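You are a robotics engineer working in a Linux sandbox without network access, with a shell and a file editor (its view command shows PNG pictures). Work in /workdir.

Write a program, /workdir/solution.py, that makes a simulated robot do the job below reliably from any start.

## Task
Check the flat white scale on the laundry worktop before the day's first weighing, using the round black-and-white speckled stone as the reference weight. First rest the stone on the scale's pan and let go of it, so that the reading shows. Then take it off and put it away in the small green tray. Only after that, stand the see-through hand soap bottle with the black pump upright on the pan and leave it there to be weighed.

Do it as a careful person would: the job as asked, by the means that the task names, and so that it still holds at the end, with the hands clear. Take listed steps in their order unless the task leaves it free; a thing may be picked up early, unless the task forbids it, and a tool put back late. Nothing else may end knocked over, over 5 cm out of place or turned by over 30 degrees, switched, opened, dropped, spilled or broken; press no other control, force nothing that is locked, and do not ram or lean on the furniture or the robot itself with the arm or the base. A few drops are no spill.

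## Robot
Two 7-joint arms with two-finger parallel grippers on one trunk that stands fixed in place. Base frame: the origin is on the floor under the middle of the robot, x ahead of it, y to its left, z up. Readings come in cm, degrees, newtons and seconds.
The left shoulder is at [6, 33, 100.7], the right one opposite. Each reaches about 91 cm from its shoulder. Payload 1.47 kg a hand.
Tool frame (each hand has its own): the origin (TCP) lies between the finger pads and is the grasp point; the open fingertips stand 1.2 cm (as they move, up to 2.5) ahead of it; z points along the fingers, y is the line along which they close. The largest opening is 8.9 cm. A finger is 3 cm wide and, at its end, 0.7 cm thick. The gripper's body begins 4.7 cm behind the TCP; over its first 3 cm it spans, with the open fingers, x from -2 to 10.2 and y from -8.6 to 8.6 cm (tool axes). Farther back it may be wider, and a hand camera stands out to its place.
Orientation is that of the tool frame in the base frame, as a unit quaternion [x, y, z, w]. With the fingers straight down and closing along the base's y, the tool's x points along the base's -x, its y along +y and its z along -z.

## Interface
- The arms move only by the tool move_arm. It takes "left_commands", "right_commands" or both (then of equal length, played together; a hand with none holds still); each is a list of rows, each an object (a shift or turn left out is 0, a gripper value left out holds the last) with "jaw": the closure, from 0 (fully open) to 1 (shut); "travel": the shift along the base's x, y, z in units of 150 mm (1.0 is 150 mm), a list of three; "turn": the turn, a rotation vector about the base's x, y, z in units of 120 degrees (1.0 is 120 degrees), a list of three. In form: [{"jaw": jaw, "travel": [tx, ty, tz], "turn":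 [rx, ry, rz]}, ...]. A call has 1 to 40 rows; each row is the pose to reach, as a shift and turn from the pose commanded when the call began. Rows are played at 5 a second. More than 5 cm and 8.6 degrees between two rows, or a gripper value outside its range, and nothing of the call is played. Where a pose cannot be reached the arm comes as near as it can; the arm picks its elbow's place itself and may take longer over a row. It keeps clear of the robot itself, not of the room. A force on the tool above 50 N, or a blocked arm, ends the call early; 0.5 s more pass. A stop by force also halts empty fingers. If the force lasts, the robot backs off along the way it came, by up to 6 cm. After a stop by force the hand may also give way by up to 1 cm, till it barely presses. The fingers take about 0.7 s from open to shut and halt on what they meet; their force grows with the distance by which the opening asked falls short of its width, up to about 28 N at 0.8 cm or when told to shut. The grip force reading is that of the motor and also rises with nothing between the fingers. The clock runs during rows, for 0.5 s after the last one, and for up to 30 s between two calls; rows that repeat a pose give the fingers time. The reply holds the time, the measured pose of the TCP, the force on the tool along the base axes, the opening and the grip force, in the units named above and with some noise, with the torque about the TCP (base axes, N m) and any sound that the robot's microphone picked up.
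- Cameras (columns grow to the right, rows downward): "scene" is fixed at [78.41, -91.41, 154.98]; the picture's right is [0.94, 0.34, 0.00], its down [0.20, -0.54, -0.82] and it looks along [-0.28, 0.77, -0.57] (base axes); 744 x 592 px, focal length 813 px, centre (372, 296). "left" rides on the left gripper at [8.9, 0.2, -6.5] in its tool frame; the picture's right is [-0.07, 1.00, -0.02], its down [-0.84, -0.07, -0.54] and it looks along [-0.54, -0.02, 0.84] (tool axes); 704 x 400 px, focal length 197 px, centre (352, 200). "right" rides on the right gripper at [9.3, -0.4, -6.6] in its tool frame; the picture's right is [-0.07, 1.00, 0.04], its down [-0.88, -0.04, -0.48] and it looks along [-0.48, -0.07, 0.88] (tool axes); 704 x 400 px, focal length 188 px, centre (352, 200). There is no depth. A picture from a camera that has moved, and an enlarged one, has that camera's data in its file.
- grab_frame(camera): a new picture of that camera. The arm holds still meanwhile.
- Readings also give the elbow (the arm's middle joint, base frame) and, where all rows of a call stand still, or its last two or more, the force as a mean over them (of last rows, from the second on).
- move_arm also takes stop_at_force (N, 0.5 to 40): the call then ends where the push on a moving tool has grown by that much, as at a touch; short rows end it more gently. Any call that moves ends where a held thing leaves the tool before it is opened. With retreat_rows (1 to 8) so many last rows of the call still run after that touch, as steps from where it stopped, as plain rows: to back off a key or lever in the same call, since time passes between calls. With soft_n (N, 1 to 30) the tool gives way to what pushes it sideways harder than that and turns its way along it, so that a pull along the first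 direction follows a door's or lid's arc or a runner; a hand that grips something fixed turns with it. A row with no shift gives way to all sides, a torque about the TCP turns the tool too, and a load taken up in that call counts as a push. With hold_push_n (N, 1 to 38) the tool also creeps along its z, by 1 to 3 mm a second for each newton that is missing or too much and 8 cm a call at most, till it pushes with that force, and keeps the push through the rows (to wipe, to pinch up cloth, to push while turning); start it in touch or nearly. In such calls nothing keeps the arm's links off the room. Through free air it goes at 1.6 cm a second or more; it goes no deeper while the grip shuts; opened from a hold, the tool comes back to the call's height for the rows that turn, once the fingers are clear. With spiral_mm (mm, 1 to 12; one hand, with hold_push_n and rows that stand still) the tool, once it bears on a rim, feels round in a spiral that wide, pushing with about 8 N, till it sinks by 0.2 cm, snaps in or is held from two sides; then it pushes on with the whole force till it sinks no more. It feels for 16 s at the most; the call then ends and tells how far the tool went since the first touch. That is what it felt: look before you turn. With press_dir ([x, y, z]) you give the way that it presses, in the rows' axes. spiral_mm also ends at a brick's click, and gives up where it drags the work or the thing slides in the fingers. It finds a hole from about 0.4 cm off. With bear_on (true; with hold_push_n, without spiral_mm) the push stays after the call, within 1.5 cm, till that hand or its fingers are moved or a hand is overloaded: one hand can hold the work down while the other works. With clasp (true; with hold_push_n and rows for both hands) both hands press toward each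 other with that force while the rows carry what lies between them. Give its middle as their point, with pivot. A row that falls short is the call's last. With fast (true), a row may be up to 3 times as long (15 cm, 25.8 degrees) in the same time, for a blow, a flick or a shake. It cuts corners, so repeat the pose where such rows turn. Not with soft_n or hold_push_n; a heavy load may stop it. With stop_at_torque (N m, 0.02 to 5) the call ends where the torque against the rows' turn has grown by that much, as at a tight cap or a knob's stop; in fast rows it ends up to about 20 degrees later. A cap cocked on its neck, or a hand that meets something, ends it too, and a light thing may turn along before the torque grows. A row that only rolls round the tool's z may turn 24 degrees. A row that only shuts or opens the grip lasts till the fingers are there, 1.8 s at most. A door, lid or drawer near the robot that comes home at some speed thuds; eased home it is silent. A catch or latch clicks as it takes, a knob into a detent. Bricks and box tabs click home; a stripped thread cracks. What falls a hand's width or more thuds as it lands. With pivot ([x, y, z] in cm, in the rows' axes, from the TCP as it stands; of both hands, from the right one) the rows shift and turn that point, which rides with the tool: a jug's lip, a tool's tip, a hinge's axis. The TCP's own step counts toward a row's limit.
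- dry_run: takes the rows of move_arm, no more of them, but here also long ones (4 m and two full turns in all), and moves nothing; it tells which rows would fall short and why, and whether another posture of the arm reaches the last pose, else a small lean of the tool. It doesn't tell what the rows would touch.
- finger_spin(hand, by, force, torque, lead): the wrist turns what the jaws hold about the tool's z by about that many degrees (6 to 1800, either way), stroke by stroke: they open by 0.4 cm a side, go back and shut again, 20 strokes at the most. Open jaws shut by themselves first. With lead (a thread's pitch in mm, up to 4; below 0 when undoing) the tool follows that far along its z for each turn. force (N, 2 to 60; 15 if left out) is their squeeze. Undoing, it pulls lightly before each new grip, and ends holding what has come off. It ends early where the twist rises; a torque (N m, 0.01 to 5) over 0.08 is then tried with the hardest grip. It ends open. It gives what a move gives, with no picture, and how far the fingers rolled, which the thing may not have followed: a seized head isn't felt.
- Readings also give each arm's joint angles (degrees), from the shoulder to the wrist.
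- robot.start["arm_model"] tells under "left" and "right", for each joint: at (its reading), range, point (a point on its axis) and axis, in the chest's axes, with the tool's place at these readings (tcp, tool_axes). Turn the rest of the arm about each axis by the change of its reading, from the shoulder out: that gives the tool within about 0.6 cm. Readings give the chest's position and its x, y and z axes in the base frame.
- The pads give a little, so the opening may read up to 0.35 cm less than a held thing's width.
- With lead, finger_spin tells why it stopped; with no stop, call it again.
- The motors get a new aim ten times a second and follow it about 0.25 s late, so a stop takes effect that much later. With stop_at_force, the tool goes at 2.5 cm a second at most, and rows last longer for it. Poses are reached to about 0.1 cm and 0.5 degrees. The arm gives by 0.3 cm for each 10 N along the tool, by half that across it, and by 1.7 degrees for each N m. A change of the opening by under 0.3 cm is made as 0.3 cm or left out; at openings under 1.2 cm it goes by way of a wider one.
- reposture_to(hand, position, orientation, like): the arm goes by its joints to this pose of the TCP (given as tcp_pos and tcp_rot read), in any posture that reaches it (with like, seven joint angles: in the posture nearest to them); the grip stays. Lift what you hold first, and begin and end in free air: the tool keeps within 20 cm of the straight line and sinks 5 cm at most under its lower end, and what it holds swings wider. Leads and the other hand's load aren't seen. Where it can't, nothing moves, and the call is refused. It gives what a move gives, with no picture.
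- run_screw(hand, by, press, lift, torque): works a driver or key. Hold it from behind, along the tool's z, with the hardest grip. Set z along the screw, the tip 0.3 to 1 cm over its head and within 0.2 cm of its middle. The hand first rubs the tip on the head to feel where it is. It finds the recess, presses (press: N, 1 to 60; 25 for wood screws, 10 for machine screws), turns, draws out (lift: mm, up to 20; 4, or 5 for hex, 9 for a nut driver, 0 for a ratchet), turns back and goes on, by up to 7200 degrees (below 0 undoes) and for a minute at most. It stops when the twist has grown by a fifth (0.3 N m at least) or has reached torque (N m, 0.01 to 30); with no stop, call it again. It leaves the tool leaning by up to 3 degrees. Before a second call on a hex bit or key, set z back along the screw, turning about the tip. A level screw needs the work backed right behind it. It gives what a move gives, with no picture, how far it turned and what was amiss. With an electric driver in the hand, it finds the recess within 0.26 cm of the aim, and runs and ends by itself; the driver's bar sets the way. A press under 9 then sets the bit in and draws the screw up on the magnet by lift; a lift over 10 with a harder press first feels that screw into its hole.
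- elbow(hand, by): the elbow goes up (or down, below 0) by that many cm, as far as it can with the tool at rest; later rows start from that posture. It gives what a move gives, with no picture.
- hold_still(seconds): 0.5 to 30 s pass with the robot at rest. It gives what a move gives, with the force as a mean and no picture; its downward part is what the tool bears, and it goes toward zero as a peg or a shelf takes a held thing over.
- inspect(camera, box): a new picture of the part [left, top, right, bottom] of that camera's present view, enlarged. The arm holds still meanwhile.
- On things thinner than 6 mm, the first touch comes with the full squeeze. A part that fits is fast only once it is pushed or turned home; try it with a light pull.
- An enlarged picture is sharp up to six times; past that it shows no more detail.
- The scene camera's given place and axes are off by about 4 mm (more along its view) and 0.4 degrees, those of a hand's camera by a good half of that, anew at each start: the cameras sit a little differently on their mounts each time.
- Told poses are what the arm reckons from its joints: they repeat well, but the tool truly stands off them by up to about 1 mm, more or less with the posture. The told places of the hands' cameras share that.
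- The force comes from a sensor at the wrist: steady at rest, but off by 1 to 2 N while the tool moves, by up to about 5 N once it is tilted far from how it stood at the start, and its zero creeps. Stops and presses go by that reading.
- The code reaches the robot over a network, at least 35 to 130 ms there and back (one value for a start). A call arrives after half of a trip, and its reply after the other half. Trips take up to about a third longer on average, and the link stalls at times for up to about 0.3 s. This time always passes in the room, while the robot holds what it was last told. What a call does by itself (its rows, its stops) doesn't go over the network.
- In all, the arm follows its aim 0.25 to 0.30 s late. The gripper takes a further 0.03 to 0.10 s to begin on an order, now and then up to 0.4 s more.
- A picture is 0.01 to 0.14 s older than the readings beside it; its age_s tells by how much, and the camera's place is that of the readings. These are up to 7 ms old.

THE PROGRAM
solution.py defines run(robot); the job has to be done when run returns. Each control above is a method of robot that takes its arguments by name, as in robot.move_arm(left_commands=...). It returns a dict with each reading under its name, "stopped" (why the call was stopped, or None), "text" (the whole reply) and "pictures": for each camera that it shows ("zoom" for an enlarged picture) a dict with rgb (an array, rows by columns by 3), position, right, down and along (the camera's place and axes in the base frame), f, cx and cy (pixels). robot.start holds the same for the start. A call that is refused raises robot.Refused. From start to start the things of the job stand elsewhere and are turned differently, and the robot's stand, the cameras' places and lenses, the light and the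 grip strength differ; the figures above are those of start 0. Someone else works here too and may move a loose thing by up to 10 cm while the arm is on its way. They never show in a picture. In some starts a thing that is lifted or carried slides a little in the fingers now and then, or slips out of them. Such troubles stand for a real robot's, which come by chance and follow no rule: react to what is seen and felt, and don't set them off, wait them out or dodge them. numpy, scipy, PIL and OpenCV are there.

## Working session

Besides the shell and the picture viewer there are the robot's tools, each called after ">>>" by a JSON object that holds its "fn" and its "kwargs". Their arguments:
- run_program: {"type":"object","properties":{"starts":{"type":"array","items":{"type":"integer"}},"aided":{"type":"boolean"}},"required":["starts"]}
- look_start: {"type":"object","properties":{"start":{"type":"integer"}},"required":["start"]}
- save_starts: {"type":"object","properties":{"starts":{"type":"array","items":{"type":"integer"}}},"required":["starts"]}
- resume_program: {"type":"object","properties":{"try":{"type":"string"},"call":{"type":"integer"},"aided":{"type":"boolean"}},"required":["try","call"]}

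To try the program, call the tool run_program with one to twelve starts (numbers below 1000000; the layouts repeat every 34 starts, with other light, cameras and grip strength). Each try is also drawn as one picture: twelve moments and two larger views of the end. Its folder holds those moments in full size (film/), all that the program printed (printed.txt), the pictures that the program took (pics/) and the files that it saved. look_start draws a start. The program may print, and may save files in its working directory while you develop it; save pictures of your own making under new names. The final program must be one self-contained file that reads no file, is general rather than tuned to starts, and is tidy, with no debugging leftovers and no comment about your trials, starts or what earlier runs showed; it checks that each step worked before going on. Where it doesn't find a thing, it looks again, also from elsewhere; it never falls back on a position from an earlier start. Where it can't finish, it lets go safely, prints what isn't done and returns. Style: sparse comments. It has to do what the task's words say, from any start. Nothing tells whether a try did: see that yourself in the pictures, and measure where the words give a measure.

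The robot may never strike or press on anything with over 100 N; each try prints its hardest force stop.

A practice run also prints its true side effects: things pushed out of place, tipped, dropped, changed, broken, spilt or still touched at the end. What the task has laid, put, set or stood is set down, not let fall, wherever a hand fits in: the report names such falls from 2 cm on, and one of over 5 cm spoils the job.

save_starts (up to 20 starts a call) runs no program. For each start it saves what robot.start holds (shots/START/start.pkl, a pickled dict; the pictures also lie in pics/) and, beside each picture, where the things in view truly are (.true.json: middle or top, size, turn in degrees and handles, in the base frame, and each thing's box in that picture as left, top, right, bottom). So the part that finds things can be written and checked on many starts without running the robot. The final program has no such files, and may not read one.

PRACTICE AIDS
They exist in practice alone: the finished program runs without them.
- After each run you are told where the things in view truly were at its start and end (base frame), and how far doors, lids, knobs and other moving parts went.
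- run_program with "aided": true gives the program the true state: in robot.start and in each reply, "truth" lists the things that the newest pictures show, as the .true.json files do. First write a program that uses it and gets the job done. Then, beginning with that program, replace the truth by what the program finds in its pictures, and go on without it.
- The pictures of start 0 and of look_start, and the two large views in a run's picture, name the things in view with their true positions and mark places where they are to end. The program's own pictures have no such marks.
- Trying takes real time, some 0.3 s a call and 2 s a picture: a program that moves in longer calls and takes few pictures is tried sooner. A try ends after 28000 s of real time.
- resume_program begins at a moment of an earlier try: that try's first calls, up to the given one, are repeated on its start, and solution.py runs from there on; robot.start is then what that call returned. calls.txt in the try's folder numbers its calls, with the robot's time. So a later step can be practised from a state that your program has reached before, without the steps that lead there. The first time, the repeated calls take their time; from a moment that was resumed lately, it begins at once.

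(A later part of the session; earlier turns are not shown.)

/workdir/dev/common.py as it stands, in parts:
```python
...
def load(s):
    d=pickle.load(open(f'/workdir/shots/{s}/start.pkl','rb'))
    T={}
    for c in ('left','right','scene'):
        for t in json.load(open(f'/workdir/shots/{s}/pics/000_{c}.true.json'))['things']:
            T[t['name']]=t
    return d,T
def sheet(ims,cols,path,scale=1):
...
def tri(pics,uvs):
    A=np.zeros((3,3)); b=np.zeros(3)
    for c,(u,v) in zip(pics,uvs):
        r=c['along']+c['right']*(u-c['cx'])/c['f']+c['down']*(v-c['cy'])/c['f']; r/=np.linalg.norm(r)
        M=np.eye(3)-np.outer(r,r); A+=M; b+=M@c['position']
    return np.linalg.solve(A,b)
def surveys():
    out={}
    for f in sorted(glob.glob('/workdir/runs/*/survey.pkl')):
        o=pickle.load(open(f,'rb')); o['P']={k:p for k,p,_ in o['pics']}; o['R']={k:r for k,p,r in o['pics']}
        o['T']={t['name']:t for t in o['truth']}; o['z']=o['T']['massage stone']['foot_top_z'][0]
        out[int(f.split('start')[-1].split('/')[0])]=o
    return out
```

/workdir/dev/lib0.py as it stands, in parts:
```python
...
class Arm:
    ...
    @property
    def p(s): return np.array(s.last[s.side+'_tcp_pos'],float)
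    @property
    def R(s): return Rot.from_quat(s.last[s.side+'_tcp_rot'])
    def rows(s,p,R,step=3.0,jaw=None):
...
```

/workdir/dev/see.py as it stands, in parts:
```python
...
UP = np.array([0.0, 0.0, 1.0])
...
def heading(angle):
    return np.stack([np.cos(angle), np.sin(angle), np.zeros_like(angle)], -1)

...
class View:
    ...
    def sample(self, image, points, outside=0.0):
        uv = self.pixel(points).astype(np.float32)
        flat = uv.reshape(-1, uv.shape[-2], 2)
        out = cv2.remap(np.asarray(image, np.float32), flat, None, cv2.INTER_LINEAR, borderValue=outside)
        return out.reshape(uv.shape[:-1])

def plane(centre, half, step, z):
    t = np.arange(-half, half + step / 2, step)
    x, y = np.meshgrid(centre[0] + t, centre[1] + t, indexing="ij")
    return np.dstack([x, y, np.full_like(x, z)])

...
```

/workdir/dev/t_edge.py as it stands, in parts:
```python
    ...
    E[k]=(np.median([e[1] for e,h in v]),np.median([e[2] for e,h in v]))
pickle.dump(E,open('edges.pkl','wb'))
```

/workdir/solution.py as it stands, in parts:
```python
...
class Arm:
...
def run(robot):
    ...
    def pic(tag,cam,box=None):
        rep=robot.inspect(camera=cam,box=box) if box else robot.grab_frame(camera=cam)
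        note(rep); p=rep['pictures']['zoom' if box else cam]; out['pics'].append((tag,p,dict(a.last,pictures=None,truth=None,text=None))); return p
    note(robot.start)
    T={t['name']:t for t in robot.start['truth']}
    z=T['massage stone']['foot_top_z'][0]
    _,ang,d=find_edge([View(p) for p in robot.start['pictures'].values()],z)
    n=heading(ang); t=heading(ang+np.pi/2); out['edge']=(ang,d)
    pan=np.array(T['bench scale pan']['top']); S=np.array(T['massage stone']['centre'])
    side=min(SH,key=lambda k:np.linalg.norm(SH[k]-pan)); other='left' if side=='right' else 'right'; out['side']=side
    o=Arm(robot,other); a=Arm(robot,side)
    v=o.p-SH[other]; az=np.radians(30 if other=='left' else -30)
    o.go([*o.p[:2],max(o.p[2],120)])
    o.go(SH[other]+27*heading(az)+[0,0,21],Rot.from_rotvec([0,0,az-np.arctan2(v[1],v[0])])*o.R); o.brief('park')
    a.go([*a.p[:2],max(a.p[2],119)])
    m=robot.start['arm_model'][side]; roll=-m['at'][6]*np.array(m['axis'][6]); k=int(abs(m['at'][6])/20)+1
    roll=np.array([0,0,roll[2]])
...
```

View /workdir/dev/a.png

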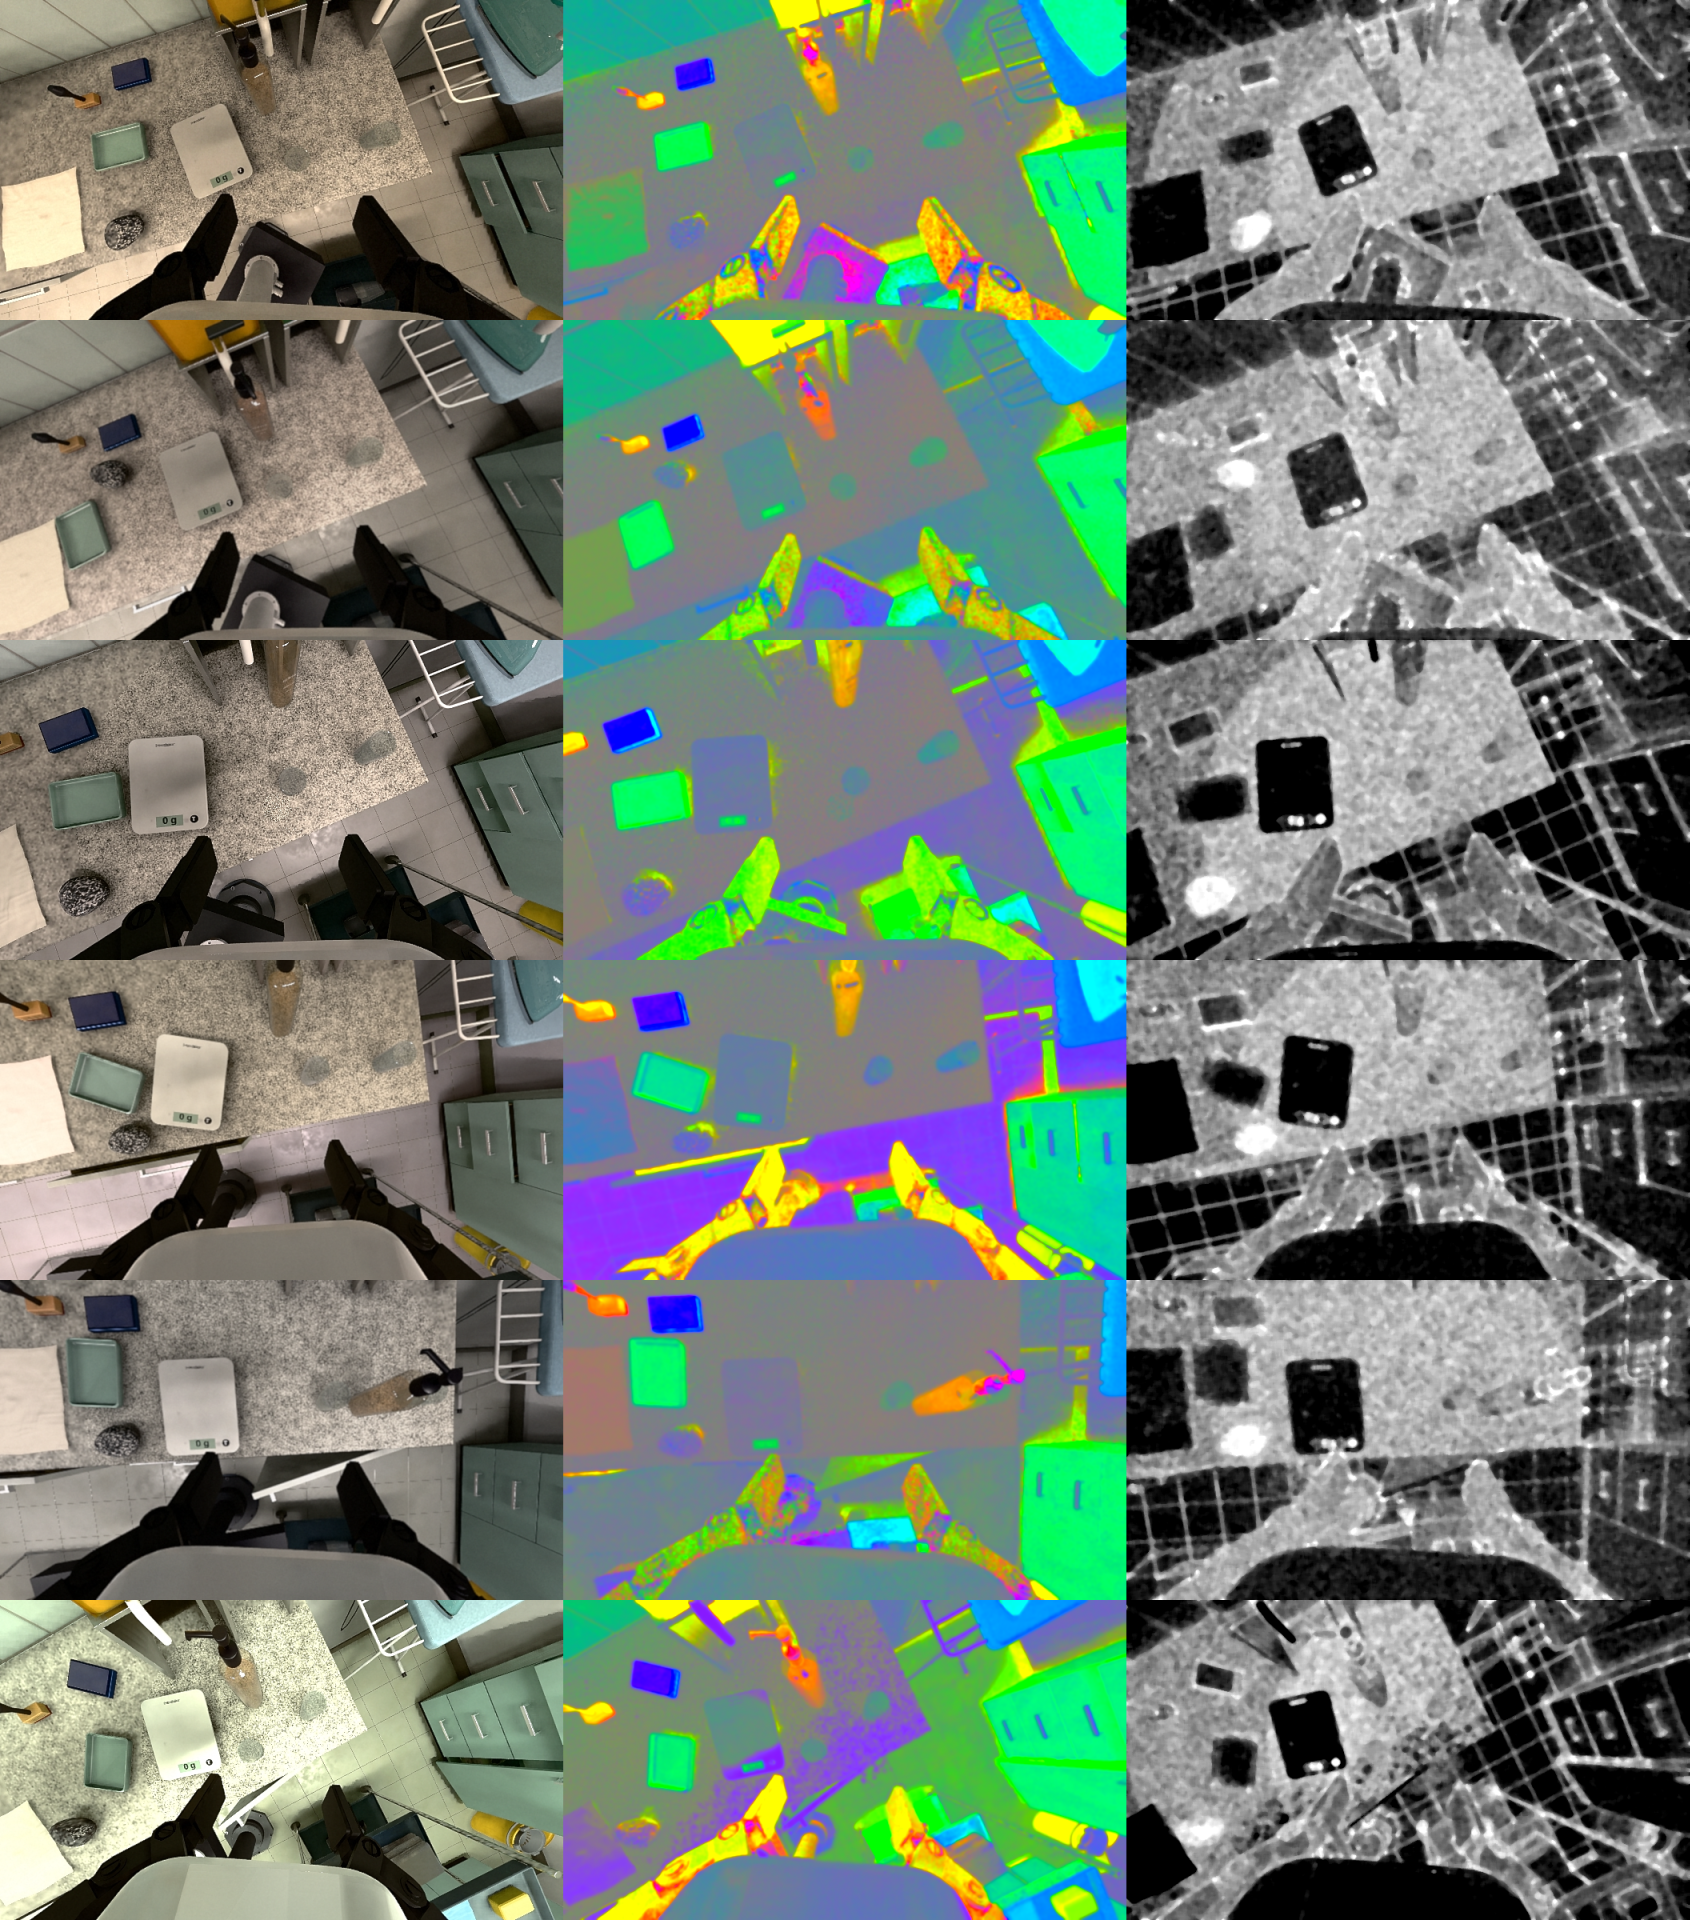

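```bash
cd /workdir/dev
python3 -c "
from common import *; from see import *
O=surveys(); ims=[]
for s,o in O.items():
    t=o['T']['massage stone']; a=np.radians(t['yaw'])
    g=plane((0,0),6,.04,0); g=np.array(t['centre'])+g[...,1:2]*heading(a)-g[...,0:1]*heading(a+np.pi/2)
    v=View(o['P']['stone0']); im=np.dstack([v.sample(v.rgb[...,k],g) for k in range(3)]).astype(np.uint8).copy()
    cv2.rectangle(im,(int(150-4.1*25),int(150-3.85*25)),(int(150+4.1*25),int(150+3.85*25)),(0,255,0))
    ims.append(im); print(s,np.round(v.pos-t['centre'],1))
sheet(ims,5,'a.png')
"
```

```text
102 [-3.  -1.6 19.3]
103 [ 2.1  0.1 18.7]
109 [-0.5 -0.8 19.3]
112 [-1.1 -0.3 19.3]
113 [-1.1  0.6 19.3]
120 [-1.4  4.4 19.2]
123 [ 2.7 -1.6 19.2]
127 [-1.8 -0.2 19. ]
128 [-1.  -0.2 19.7]
```

View /workdir/dev/a.png

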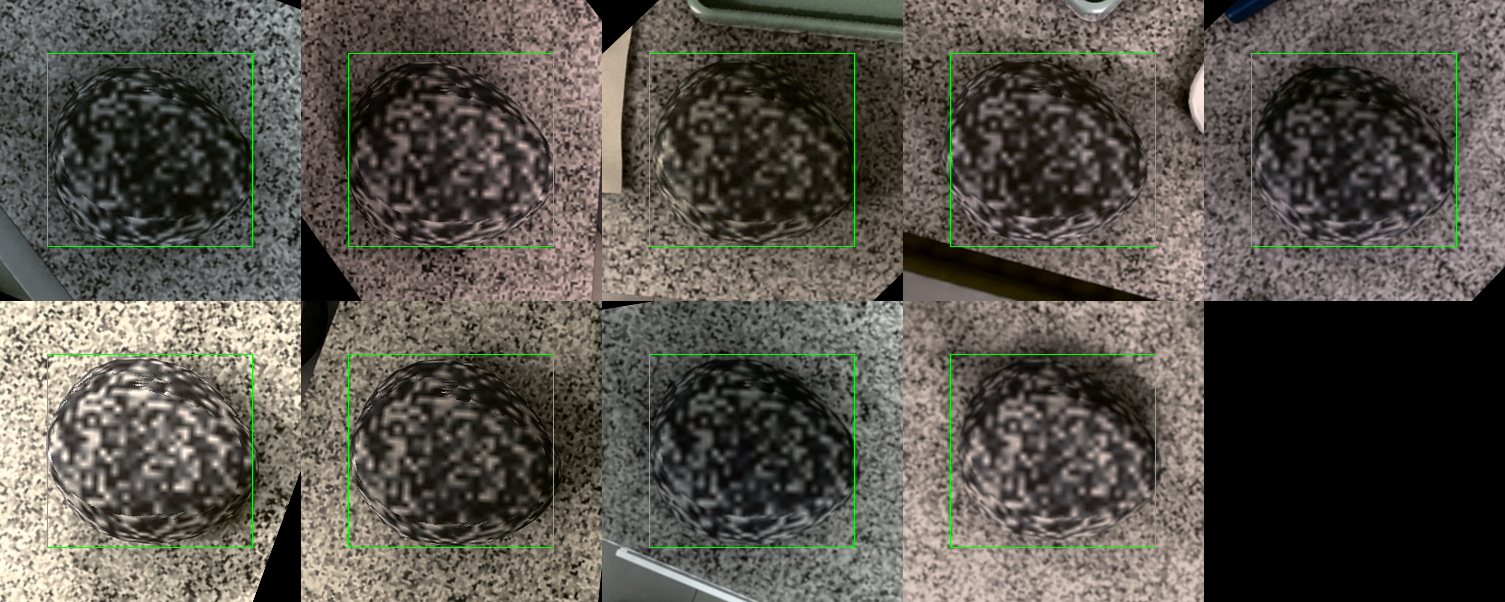

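```bash
cd /workdir/dev; python3 -c "
from common import *; from see import *
O=surveys(); ims=[]
def ortho(p,o,ex,ey,W,H,k=18):
    v=View(p); u,w=np.meshgrid((np.arange(W*k)+.5)/k-W/2,H/2-(np.arange(H*k)+.5)/k)
    g=np.array(o)+u[...,None]*ex+w[...,None]*ey
    im=np.dstack([v.sample(v.rgb[...,c],g) for c in range(3)]); im=(255*(im/255)**.7).astype(np.uint8).copy()
    for a in range(-W//2,W//2+1):
        for b in range(-H//2,H//2+1):
            if a%2==0 and b%2==0: cv2.circle(im,(int((a+W/2)*k),int((H/2-b)*k)),2 if a%10==0 and b%10==0 else 1,(255,0,0) if a==0 or b==0 else (0,255,0),-1)
    return im
g=pickle.load(open('../runs/003_start0/geo.pkl','rb')); B=np.array([66.4,-49.9,100.1])
p=g['bottle'][0]; s=np.cross(B-p['position'],UP); s/=np.linalg.norm(s); ims.append(ortho(p,B,s,UP,26,26))
o=O[123]; t=o['T']['bench scale']; a=np.radians(t['yaw']); ims.append(ortho(o['P']['st0'],np.array(t['centre'])+UP*.9,heading(a),heading(a+np.pi/2),26,26))
t=o['T']['trinket tray']; a=np.radians(t['yaw']); ims.append(ortho(o['P']['st18'],np.array(t['centre'])+UP*.8,heading(a),heading(a+np.pi/2),26,26))
o=O[109]; tap=np.array(o['T']['shampoo canister tap']['centre']); a=np.radians(-1.); tap[2]=o['z']+20
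ims.append(ortho(o['P']['up1'],tap+heading(a)*4,heading(a-np.pi/2),UP,46,46,10))
for s in (4,1):
    d,T=load(s); a=np.radians({4:-38.,1:-47.}[s]); bk=np.array(T['refill beaker']['centre']); 
    if s==1: tap=np.array(O[103]['T']['shampoo canister tap']['centre'])
    else: tap=bk+heading(a)*21+heading(a+np.pi/2)*-1.3
    tap[2]=T['refill beaker']['foot_top_z'][0]+20
    ims.append(ortho(d['pictures']['scene'],tap,heading(a),UP,26,26))
sheet(ims,3,'a.png')
for s,o in O.items():
    print(s,[(t['name'][:8],t['centre'],t.get('yaw')) for t in o['truth'] if t['name'].split()[-1] in('tap','beaker','stamp')])
"
```

```text
102 [('refill b', [57.0, -61.1, 93.8], 84.0), ('refill b', [55.0, -81.0, 93.8], 84.0), ('shampoo ', [77.8, -64.6, 111.5], None), ('shower g', [75.7, -84.5, 111.5], None), ('check st', [91.9, -2.4, 93.8], -96.0)]
103 [('refill b', [-0.5, -87.7, 94.7], 43.0), ('refill b', [14.0, -74.0, 94.7], 43.0), ('shower g', [13.0, -103.9, 112.4], None), ('shampoo ', [27.5, -90.2, 112.4], None), ('check st', [76.7, -61.5, 94.7], -137.0)]
109 [('refill b', [59.6, -41.7, 92.9], 89.0), ('refill b', [59.2, -61.6, 92.9], 89.0), ('shampoo ', [80.6, -43.5, 110.6], None), ('shower g', [80.2, -63.5, 110.6], None), ('check st', [84.9, 19.8, 92.9], -91.0)]
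112 [('refill b', [79.8, -55.7, 94.7], 96.0), ('refill b', [81.8, -75.6, 94.7], 96.0), ('shampoo ', [100.8, -54.9, 112.4], None), ('shower g', [102.9, -74.8, 112.4], None), ('check st', [99.2, 8.6, 94.7], -84.0)]
113 [('refill b', [0.9, -87.9, 94.5], 46.0), ('shower g', [15.0, -103.5, 112.2], None), ('refill b', [14.9, -73.6, 94.5], 46.0), ('shampoo ', [28.9, -89.2, 112.2], None), ('check st', [74.7, -61.1, 94.5], -134.0)]
120 [('shampoo ', [51.3, 87.8, 112.0], None), ('check st', [4.4, 97.2, 94.3], 4.0), ('refill b', [71.5, 68.3, 94.3], -176.0), ('refill b', [53.6, 64.4, 94.3], 139.0)]
123 [('refill b', [-13.0, -104.7, 92.8], 42.0), ('refill b', [1.8, -91.2, 92.8], 42.0), ('shower g', [0.1, -121.1, 110.5], None), ('shampoo ', [14.9, -107.7, 110.5], None)]
127 [('refill b', [58.7, -62.7, 93.3], 84.0), ('refill b', [56.5, -82.6, 93.3], 84.0), ('shampoo ', [79.5, -66.4, 111.0], None), ('shower g', [77.2, -86.3, 111.0], None), ('check st', [89.5, -3.8, 93.3], -96.0)]
128 [('refill b', [94.1, 1.5, 94.7], 131.0)]
```

View /workdir/dev/a.png

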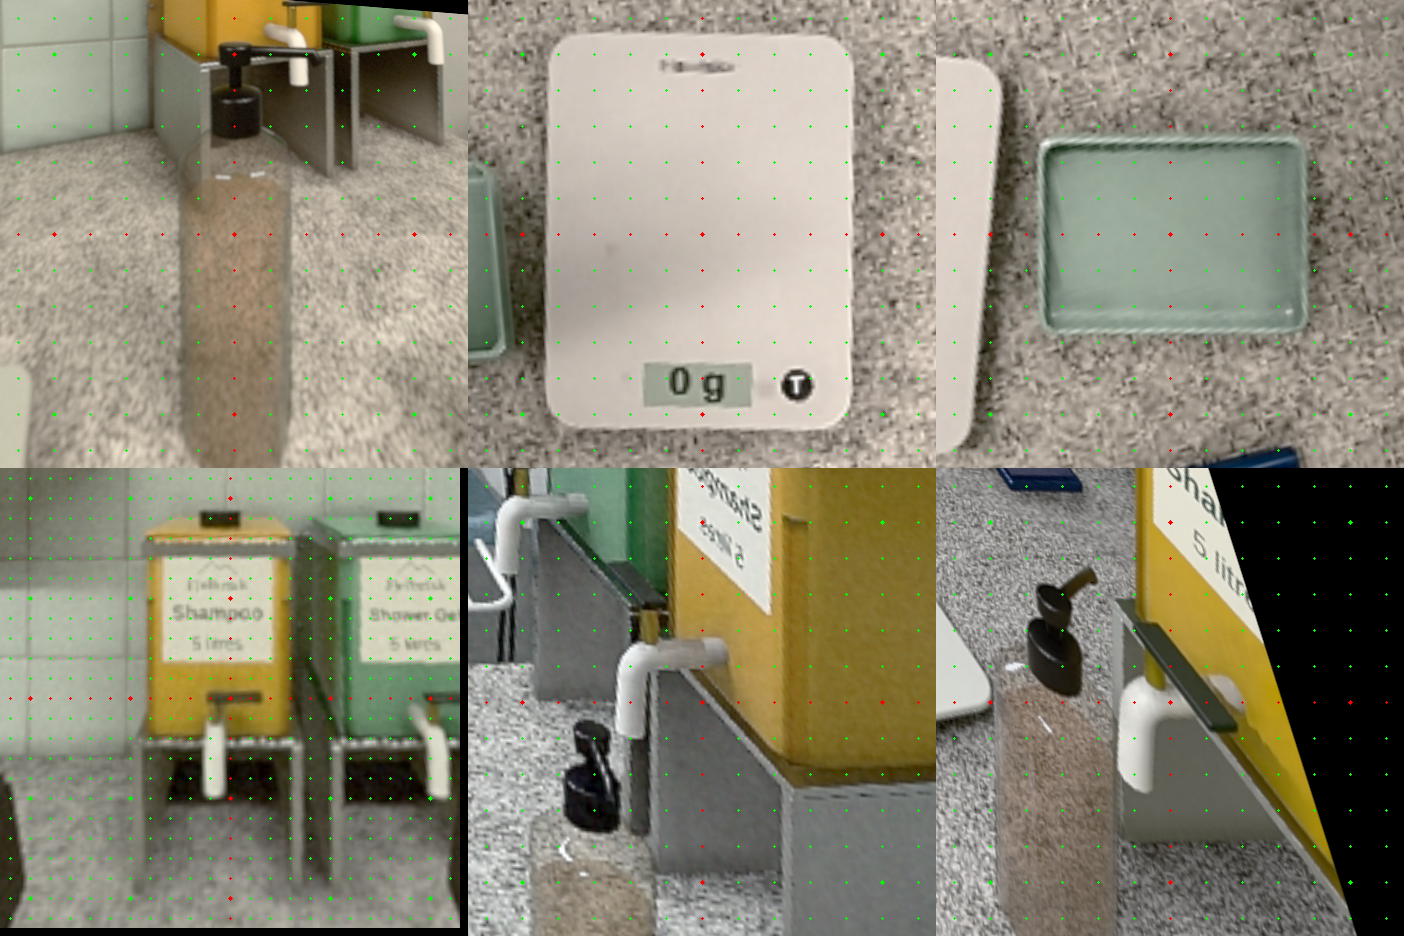

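```bash
cd /workdir/dev; cat > p1_view.py <<'E'
"""Check the scale with the stone, put the stone in the tray, stand the soap bottle on the pan.

Lengths are in cm and angles in radians, in the robot's base frame.
"""
from dataclasses import dataclass, replace
from itertools import product

import cv2
import numpy as np
from scipy.spatial.transform import Rotation

UP = np.array([0.0, 0.0, 1.0])
DEG = np.pi / 180

USUAL_LEVEL = 90.0
WORKTOP_DEPTH = 60.0
SCALE_HALF, SCALE_HEIGHT, PAN_OFFSET = (11.0, 8.5), 1.8, 1.8
TRAY_HALF, TRAY_HEIGHT, TRAY_FLOOR = (7.5, 5.5), 1.6, 0.4
STONE_RADIUS, STONE_WAIST = 3.9, 2.2
BOTTLE_RADIUS, BOTTLE_HEIGHT, NOZZLE_LENGTH = 2.9, 20.7, 4.8


# ---------------------------------------------------------------- geometry

def ramp(x, zero, one):
    return np.clip((x - zero) / (one - zero), 0, 1)


def wrap(angle):
    return (angle + np.pi) % (2 * np.pi) - np.pi


def norm(v):
    return np.sqrt(np.einsum("...i,...i", v, v))


def unit(v):
    return v / np.maximum(norm(v), 1e-9)[..., None]


def heading(angle):
    return np.stack([np.cos(angle), np.sin(angle), np.zeros_like(angle)], -1)


def bearing(v):
    return np.arctan2(v[..., 1], v[..., 0])


def lattice(*axes):
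    return np.array(list(product(*map(np.atleast_1d, axes))), float)


def ring(radius, z, count=12):
    return radius * heading(np.arange(count) * 2 * np.pi / count) + z * UP


def border(half, grow, z):
    along = np.linspace(-0.8, 0.8, 5)
    a, b = half[0] + grow, half[1] + grow
    return np.vstack([lattice(a * along, [-b, b], z), lattice([-a, a], b * along, z)])


def placed(poses, points):
    """Points given in a thing's own axes, for poses (x, y, z, yaw)."""
    poses, points = np.asarray(poses, float)[..., None, :], np.asarray(points, float)
    ahead, left = heading(poses[..., 3]), heading(poses[..., 3] + np.pi / 2)
    return poses[..., :3] + points[..., :1] * ahead + points[..., 1:2] * left + points[..., 2:3] * UP


def relative(pose, points):
    axes = np.array([heading(pose[3]), heading(pose[3] + np.pi / 2), UP])
    return (np.asarray(points)[..., :3] - pose[:3]) @ axes.T


# ---------------------------------------------------------------- pictures

def blur(image, sigma):
    return cv2.GaussianBlur(image, (0, 0), sigma)


class Picture:
    def __init__(self, pic):
        self.pos = np.array(pic["position"], float)
        self.axes = np.array([pic["right"], pic["down"], pic["along"]], float)
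        self.f, self.centre = pic["f"], np.array([pic["cx"], pic["cy"]]) - 0.5
        self.rgb = np.asarray(pic["rgb"], np.float32)
        self.light = np.log(self.rgb.mean(2) + 10)

    def pixel(self, points):
        d = (np.asarray(points) - self.pos) @ self.axes.T
        uv = self.centre + self.f * d[..., :2] / np.maximum(d[..., 2:], 1e-3)
        return np.clip(uv, -1e4, 1e4)

    def sample(self, image, points):
        """The image's values where the points show; NaN outside it."""
        uv = self.pixel(points).astype(np.float32)
        rows = uv.reshape(-1, uv.shape[-2], 2)
        parts = [cv2.remap(image, rows[i:i + 30000], None, cv2.INTER_LINEAR, borderValue=np.nan)
                 for i in range(0, len(rows), 30000)]
        return np.concatenate(parts).reshape(uv.shape[:-1])


class View(Picture):
    """A picture's features, relative to the granite; NaN where the robot hides the room."""

    def __init__(self, pic, robot_balls=()):
        super().__init__(pic)
        rows, cols = np.indices(self.light.shape)
        rays = unit((np.dstack([cols, rows]) - self.centre) / self.f @ self.axes[:2] + self.axes[2])
        hidden = np.zeros(self.light.shape, bool)
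        for *centre, radius in robot_balls:
            offset = centre - self.pos
            if norm(offset) > radius + 2:
                hidden |= rays @ offset > np.sqrt(offset @ offset - radius ** 2)

        grain = np.sqrt(np.maximum(cv2.cornerMinEigenVal(blur(self.light, 0.6), 3), 1e-8))
        coded = np.clip(np.log(grain) * 30 + 280, 0, 255).astype(np.uint8)
        speckle = cv2.medianBlur(coded, 7).astype(np.float32) / 30
        soft = np.log(blur(self.rgb, 1.2) + 10)
        red, blue, tone = soft[..., 0] - soft[..., 1], soft[..., 2] - soft[..., 1], blur(self.light, 0.7)

        ground = self.pos + rays * (USUAL_LEVEL - self.pos[2]) / np.minimum(rays[..., 2:], -1e-3)
        lit = ~hidden & (norm(ground[..., :2]) < 140) & (blur(tone, 3) > np.percentile(tone, 90) - 1.0)
        if lit.sum() < 500:
            lit[:] = True
        granite = lit & (speckle >= np.percentile(speckle[lit], 85))
        for feature in (speckle, red, blue, tone):
            feature -= np.median(feature[granite])
            feature[hidden] = np.nan

        colour = np.hypot(red, blue)
        self.speckle, self.red, self.tone = speckle, red, tone
        self.rough = ramp(speckle, -1.5, -0.6)
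        self.dark = ramp(tone, -0.5, -1.2)
        self.pale = (1 - self.rough) * ramp(tone, -0.8, -0.3)
        self.granite = self.rough * ramp(tone, -1.4, -0.9) * ramp(colour, 0.10, 0.04)
        self.vivid = ramp(np.maximum(red, 0) - np.minimum(red, blue), 0.25, 0.5)
        self.green = ramp(-red, 0.03, 0.16) * ramp(blue, 0.15, 0.08) * ramp(tone, -1.4, -0.9)
        self.amber = ramp(np.minimum(red - blue, 4 * red), 0.02, 0.2) * ramp(red - blue, 1.0, 0.7)
E
cat > p2_find.py <<'E'


# ---------------------------------------------------------------- finding things

def seen(views, feature, points, axis=UP, aside=0.0, unseen=np.nan):
    """A feature's mean over a set of points, shifted across each line of sight by `aside`."""
    total = count = 0
    for view in views:
        at = points + aside * unit(np.cross(axis, points[..., :1, :] - view.pos)) if aside else points
        value = view.sample(getattr(view, feature), at)
        total, count = total + np.nan_to_num(value), count + np.isfinite(value)
    shown = (count > 0).sum(-1)
    mean = (total / np.maximum(count, 1)).sum(-1) / np.maximum(shown, 1)
    return np.where(shown > 0.4 * points.shape[-2], mean, unseen)


def climb(score, pose, step=1.0, turn=0.0):
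    moves = lattice([0, -1, 1], [0, -1, 1], 0, [0, -turn, turn] if turn else 0)
    for _ in range(40):
        trials = pose + step * moves
        values = np.nan_to_num(score(trials), nan=-1.0)
        pose = trials[values.argmax()]
        if values.argmax() == 0:
            step /= 2
            if step < 0.06:
                break
    return values.max(), pose


def peaks(score, spots, yaws, count, apart=6.0):
    poses = np.vstack([np.c_[spots, np.full(len(spots), yaw)] for yaw in yaws])
    values = np.nan_to_num(score(poses), nan=-1.0)
    for _ in range(count):
        pose = poses[values.argmax()]
        values[norm(poses[:, :2] - pose[:2]) < apart] = -2.0
        yield pose


def strongest(results):
    return max(results, key=lambda result: result[0])


def find_scale(views, spots):
    """The yaw points from the display to the pan."""
    def part(poses, feature, points, **options):
        return seen(views, feature, placed(poses, points + SCALE_HEIGHT * UP), **options)

    def slab(poses):
        face = np.vstack([border(SCALE_HALF, -1.0, 0), lattice([-3, 2, 7], [-4, 4], 0)])
        return part(poses, "pale", face) * part(poses, "rough", border(SCALE_HALF, 1.0, 0))

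    def controls(poses):
        button = np.array([-8.5, -5.4, 0.0])
        spot = part(poses, "tone", button + ring(1.5, 0)) - part(poses, "tone", button + ring(0.6, 0, 8))
        window = (part(poses, "red", lattice([-10.3, -6.4], [-2, 0, 2], 0))
                  - part(poses, "red", lattice([-9, -7.8], [-2.2, -1.6, 2.1, 2.7], 0)))
        return np.nan_to_num(np.tanh(1.5 * spot)) + np.nan_to_num(np.tanh(12 * window))

    def whole(poses):
        return slab(poses) * (0.4 + 0.3 * controls(poses))

    slabs = [climb(slab, pose, turn=0.1)[1] for pose in peaks(slab, spots, np.arange(12) * 15 * DEG, 4)]
    return strongest(climb(whole, pose + [0, 0, 0, flip], turn=0.1) for pose in slabs for flip in (0, np.pi))


def find_tray(views, spots):
    def score(poses, gap=0.5):
        def part(feature, points):
            return seen(views, feature, placed(poses, points))
        inside = np.vstack([border(TRAY_HALF, -gap, TRAY_HEIGHT), lattice([-5.5, 5.5], [-2, 2], 1.0)])
        step = part("green", inside) - part("green", border(TRAY_HALF, gap, TRAY_HEIGHT))
        return step * ramp(part("rough", border(TRAY_HALF, 2.0, 0.5)), 0.1, 0.5)

    rough = peaks(lambda poses: score(poses, 1.2), spots, np.arange(12) * 15 * DEG, 3)
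    return strongest(climb(score, pose, turn=0.12) for pose in rough)


def find_stone(views, spots):
    def score(poses):
        inside = placed(poses, np.vstack([ring(1.2, 3.0, 6), ring(2.7, 2.4, 16)]))
        around = placed(poses, ring(5.6, STONE_WAIST, 16))
        speckle = seen(views, "speckle", inside)
        darker = seen(views, "tone", around) - seen(views, "tone", inside)
        coarser = speckle - seen(views, "speckle", around)
        return np.tanh(2 * np.maximum(darker, 0)) * np.tanh(np.maximum(np.minimum(speckle, coarser) + 0.4, 0))

    return strongest(climb(score, pose) for pose in peaks(score, spots, [0.0], 4))


def bottle_score(views, poses, lying):
    axis = heading(poses[:, None, 3]) if lying else UP

    def part(feature, heights, aside=0.0):
        along = lattice(heights, 0, BOTTLE_RADIUS) if lying else lattice(0, 0, heights)
        return seen(views, feature, placed(poses, along), axis, aside)

    def stands_out(feature, heights, inner, outer):
        inside = (part(feature, heights, inner) + part(feature, heights, -inner)) / 2
        return inside - 0.4 * (part(feature, heights, outer) + part(feature, heights, -outer))

    soap = stands_out("amber", np.arange(0.5, 12, 1.5), 2.1, 3.3)
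    collar = stands_out("dark", [16.2, 17.0, 17.8], 0.8, 2.0)
    pump = np.nan_to_num(0.75 * collar, nan=0.2) + np.nan_to_num(0.25 * part("dark", [19.7, 20.3]), nan=0.1)
    return np.maximum(soap, 0) * (0.15 + 0.85 * pump) * (1 - 0.5 * part("dark", np.arange(1, 12, 2.0)))


def find_bottle(views, spots, lying=False):
    """The yaw is the nozzle's when it stands, and points from foot to pump when it lies."""
    def score(poses):
        return bottle_score(views, poses, lying)

    yaws = np.arange(36) * 10 * DEG if lying else [0.0]
    value, pose = strongest(climb(score, p, turn=0.08 * lying) for p in peaks(score, spots, yaws, 6, 3.0))
    if not lying:
        turned = pose + lattice(0, 0, 0, np.arange(48) * 7.5 * DEG)
        nozzle = placed(turned, lattice(np.linspace(1.5, 4.2, 7), 0, 20.2))
        on, left, right = (seen(views, "tone", nozzle, heading(turned[:, None, 3]), aside, 0.0)
                           for aside in (0.0, 0.9, -0.9))
        pose = turned[np.argmax(np.minimum(left, right) - 2 * on)]
    return value, pose


def find_dispensers(views, spots, facing):
    """Canisters on stands, each by the place of its white spout."""
    def canister(poses):
        def vivid(points, unseen):
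            return seen(views, "vivid", placed(poses, points), unseen=unseen)
        front = vivid(lattice(6, [-6, -4, 3, 4.5, 6], [17.5, 19, 20.5]), np.nan)
        return front - vivid(lattice(6, [-5, 0, 5], 14), 0.0) - 0.5 * vivid(lattice(5, [-8.5, 8.5], [17.5, 20]), 0.0)

    def whole(poses):
        spout = placed(poses, lattice(0, 0, np.linspace(14.5, 18.5, 5)))
        on, left, right = (seen(views, "tone", spout, UP, aside) for aside in (0.0, 1.4, -1.4))
        body = (seen(views, "tone", spout, UP, 0.45) + seen(views, "tone", spout, UP, -0.45) + on) / 3
        lever = seen(views, "dark", placed(poses, lattice(1, [-3.5, -2, -0.5], 21.8)), unseen=0.5)
        return 0.4 * canister(poses) + 0.45 * np.tanh(2 * body - left - right) + 0.15 * lever

    def refine(pose):
        nearby = placed(pose, lattice(np.arange(-4, 4.1, 0.5), np.arange(-3, 3.1, 0.5), 0))
        return climb(whole, next(peaks(whole, nearby, [facing], 1)), 0.4)

    return [refine(pose) for pose in peaks(canister, spots, [facing], 3, 13.0)]


def find_edge(views, level):
    """The worktop's frame: on its front edge, with x toward the wall."""
    grid = lattice(np.arange(-90.0, 150), np.arange(-150.0, 150), level).reshape(240, 300, 3)
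    points, votes = [], []
    for view in views:
        granite = view.sample(view.granite, grid)
        clear = np.isfinite(granite) & (norm(grid - view.pos) < 2.2 * (view.pos[2] - level))
        points.append(grid[clear])
        votes.append(granite[clear] - 0.45)
    points, votes = np.concatenate(points), np.concatenate(votes)
    results, at = [], np.arange(20, 100)
    for angle in np.arange(-135, 136) * DEG:
        total = np.cumsum(np.bincount(np.clip(points @ heading(angle), 0, 120).astype(int), votes, 121))
        behind, before = total[at + 12] - total[at], total[at - 12] - total[at]
        step = np.minimum(behind, before) + 0.5 * (behind + before)
        results.append((step.max(), np.r_[(at[step.argmax()] + 1) * heading(angle) + level * UP, angle]))
    return strongest(results)[1]


def find_level(views, worktop, lateral):
    """The height at which the granite's pattern agrees between the views."""
    patch = placed(worktop, lattice(np.arange(3, 38, 0.25), lateral + np.arange(-35, 35, 0.25), 0))

    def agreement(rise):
        grain = [view.sample(view.tone, patch.reshape(140, 280, 3) + rise * UP) for view in views]
        grain = [np.sign(np.nan_to_num(blur(g, 1.0) - blur(g, 3.0))) for g in grain]
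        return sum((a * b).sum() for a, b in zip(grain, grain[1:]))

    rise = max(np.arange(-6, 6.1, 0.4), key=agreement)
    return worktop[2] + max(rise + np.arange(-0.3, 0.31, 0.05), key=agreement)
E
cat > t_find.py <<'E'
from common import *; import sys,time
exec(open('p1_view.py').read()+open('p2_find.py').read())
np.set_printoptions(precision=1,suppress=True)
def truth(T):
    sc=T['bench scale pan']; a=(sc['yaw']+90)*DEG
    return dict(scale=np.r_[(np.array(sc['top'])-1.8*heading(a))[:2],a],tray=np.r_[T['trinket tray']['centre'][:2],T['trinket tray']['yaw']*DEG],stone=np.r_[T['massage stone']['centre'][:2],0],bottle=np.r_[T['hand soap bottle']['centre'][:2],(T['hand soap bottle']['yaw']-72)*DEG])
F=dict(scale=find_scale,tray=find_tray,stone=find_stone,bottle=find_bottle)
def ev(s,V,W,T,R):
    lat=relative(W,T['bench scale pan']['top'])[1]
    spots=placed(W,lattice(np.arange(0,54,2.),lat+np.arange(-60,61,2.),0)); tr=truth(T)
    for k,f in F.items():
        v,p=f(V,spots); e=norm(p[:2]-tr[k][:2]); da=wrap(p[3]-tr[k][2]) if k!='tray' else wrap(2*(p[3]-tr[k][2]))/2
        v2,p2=f(V,spots[norm(spots[:,:2]-tr[k][:2])>14]); 
        if norm(p2[:2]-tr[k][:2])<5: v2=0
        R.setdefault(k,[]).append((s,v,v2,e,abs(da/DEG)))
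def rep(R):
    for k,r in R.items():
        r=np.array(r); print(k,'score min/5%%/med %.2f %.2f %.2f'%tuple(np.percentile(r[:,1],[0,5,50])),'rival med/95/max %.2f %.2f %.2f'%tuple(np.percentile(r[:,2],[50,95,100])),'err med/95/max %.2f %.2f %.2f'%tuple(np.percentile(r[:,3],[50,95,100])),'ang',np.percentile(r[:,4],[50,95,100]),'bad',[(int(x[0]),round(float(x[1]),2),round(float(x[3]),1)) for x in r if x[3]>3 or (x[4]>15 and k!='bottle')])
def balls(r,side):
    R=Rotation.from_quat(r[side+'_tcp_rot']); B=[(x,s*y,z,rad) for s in(-1,1) for x,y,z,rad in [(-.8,4.9,.4,1.2),(.8,4.9,.4,1.2),(0,5,-1,1.8),(0,5.3,-3,1.7),(0,6.5,-5,1.8),(0,7.5,-7,1.6),(0,3,-7.5,2.8),(0,0,-7.5,2.8)]]
    B=np.array(B,float); return np.c_[R.apply(B[:,:3])+r[side+'_tcp_pos'],B[:,3]]
if __name__=='__main__':
  R={}; t0=time.time()
  if sys.argv[1]=='scene':
    E=pickle.load(open('edges.pkl','rb'))
    for s in range(100):
        d,T=load(s); V={c:View(p,np.vstack([balls(d,'left'),balls(d,'right')])) for c,p in d['pictures'].items()}
        W=find_edge(V.values(),90.); a,e=E[s%34] if s%34!=7 else (-.02,48)
        if abs(W[3]-a)>4*DEG or abs(norm(W[:2])-e)>4: print('edge',s,W[3]/DEG,norm(W[:2]),a/DEG,e)
        W[2]=T['massage stone']['foot_top_z'][0]
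        ev(s,[V['scene']],W,T,R)
  else:
    for s,o in surveys().items():
        V=[View(o['P'][k],balls(o['R'][k],o['side'])) for k in ('st-36','st-18','st0','st18')]
        W=find_edge(V,90.); lat=relative(W,o['T']['bench scale pan']['top'])[1]; W[2]=find_level(V,W,lat)
        ev(s,V,W,o['T'],R)
        spots=placed(W,lattice(np.arange(16,50,1.5),lat+np.arange(-70,71,1.5),0))
        D=find_dispensers(V+[View(o['P']['scene0'])],spots,W[3]); taps=[t['centre'] for t in o['truth'] if t['name'].endswith('tap')]
        print(s,'lvl %.2f'%(W[2]-o['z']),round(W[3]/DEG),round(norm(W[:2])),[(round(float(v),2),min([relative(p,t)[:2] for t in taps] or [np.ones(2)*99],key=norm)) for v,p in D])
  rep(R); print(time.time()-t0)
E
python3 t_find.py survey & python3 t_find.py scene > o.txt; wait; cat o.txt
```

```text
102 lvl -0.30 -6 50 [(0.57, array([1.4, 6.7])), (0.42, array([  1.7, -10.4])), (0.47, array([  5.1, -73.4]))]
103 lvl 0.30 -46 50 [(0.64, array([ 1.7, -1. ])), (0.22, array([11.8, 10.7])), (0.62, array([ 0.9, -1.5]))]
109 lvl 0.00 -18 64 [(0.44, array([ 4.8, -3.3])), (0.3, array([9.8, 4. ])), (0.47, array([17.4, 21.9]))]
112 lvl -0.35 6 61 [(0.94, array([ 1.4, -2. ])), (0.24, array([  9. , -40.9])), (0.55, array([-18.6, -83.7]))]
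113 lvl -0.60 -44 49 [(0.84, array([ 0.4, -1.2])), (0.82, array([ 0.9, -1.5])), (0.35, array([ -5.4, -83.2]))]
120 lvl 0.20 111 37 [(0.43, array([ 5.5, 12.2])), (0.29, array([ -7.7, -23.9])), (0.42, array([-12.6,  -8.4]))]
123 lvl 0.05 -47 56 [(0.62, array([1.8, 7.5])), (0.34, array([ 1.5, -8.8])), (0.19, array([11. ,  7.4]))]
127 lvl -0.05 -6 52 [(0.96, array([ 0.4, -0.9])), (0.74, array([ 2.5, -1.1])), (0.45, array([-0.3,  6.6]))]
128 lvl -0.45 42 58 [(0.18, array([99., 99.])), (0.48, array([99., 99.])), (0.18, array([99., 99.]))]
scale score min/5%/med 0.30 0.52 0.89 rival med/95/max 0.27 0.31 0.34 err med/95/max 0.32 1.92 2.91 ang [  1.3 107.5 177.6] bad [(109, 0.3, 2.9)]
tray score min/5%/med 0.76 0.76 0.83 rival med/95/max 0.14 0.25 0.26 err med/95/max 0.20 0.48 0.57 ang [0.3 1.  1. ] bad []
stone score min/5%/med 0.27 0.40 0.69 rival med/95/max 0.23 0.56 0.73 err med/95/max 2.15 40.09 43.94 ang [0. 0. 0.] bad [(109, 0.27, 34.3), (128, 0.73, 43.9)]
bottle score min/5%/med 0.20 0.36 0.72 rival med/95/max 0.12 0.21 0.22 err med/95/max 0.49 34.48 57.10 ang [ 10.  122.1 131.5] bad [(109, 0.2, 57.1)]
15.581780910491943
scale score min/5%/med 0.49 0.74 0.93 rival med/95/max 0.30 0.41 0.45 err med/95/max 0.82 1.69 3.30 ang [1.3 3.2 4.5] bad [(3, 0.56, 3.1), (49, 0.84, 3.3)]
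tray score min/5%/med 0.36 0.59 0.79 rival med/95/max 0.18 0.51 1.00 err med/95/max 0.99 3.08 62.50 ang [ 0.7  4.2 36.4] bad [(18, 1.0, 40.4), (49, 0.66, 3.3), (67, 0.36, 3.1), (77, 0.76, 3.1), (88, 0.6, 62.5), (90, 0.48, 4.0)]
stone score min/5%/med 0.45 0.55 0.71 rival med/95/max 0.29 0.49 0.62 err med/95/max 1.96 4.28 43.12 ang [0. 0. 0.] bad [(7, 0.87, 3.1), (13, 0.77, 3.1), (14, 0.78, 4.0), (16, 0.66, 3.4), (21, 0.67, 3.6), (22, 0.56, 3.3), (23, 0.68, 4.8), (35, 0.49, 4.1), (37, 0.78, 4.1), (40, 0.45, 5.0), (43, 0.64, 3.8), (49, 0.48, 43.1), (50, 0.54, 4.3), (63, 0.58, 42.6), (64, 0.72, 3.1), (66, 0.71, 3.5), (69, 0.72, 3.5), (74, 0.77, 3.3), (76, 0.59, 4.9), (77, 0.72, 4.1), (78, 0.62, 3.4), (82, 0.78, 3.2), (99, 0.79, 3.3)]
bottle score min/5%/med 0.42 0.65 0.91 rival med/95/max 0.16 0.32 0.48 err med/95/max 0.96 2.26 3.48 ang [ 36.8 163.  179. ] bad [(3, 0.98, 3.5)]
66.29793334007263
```

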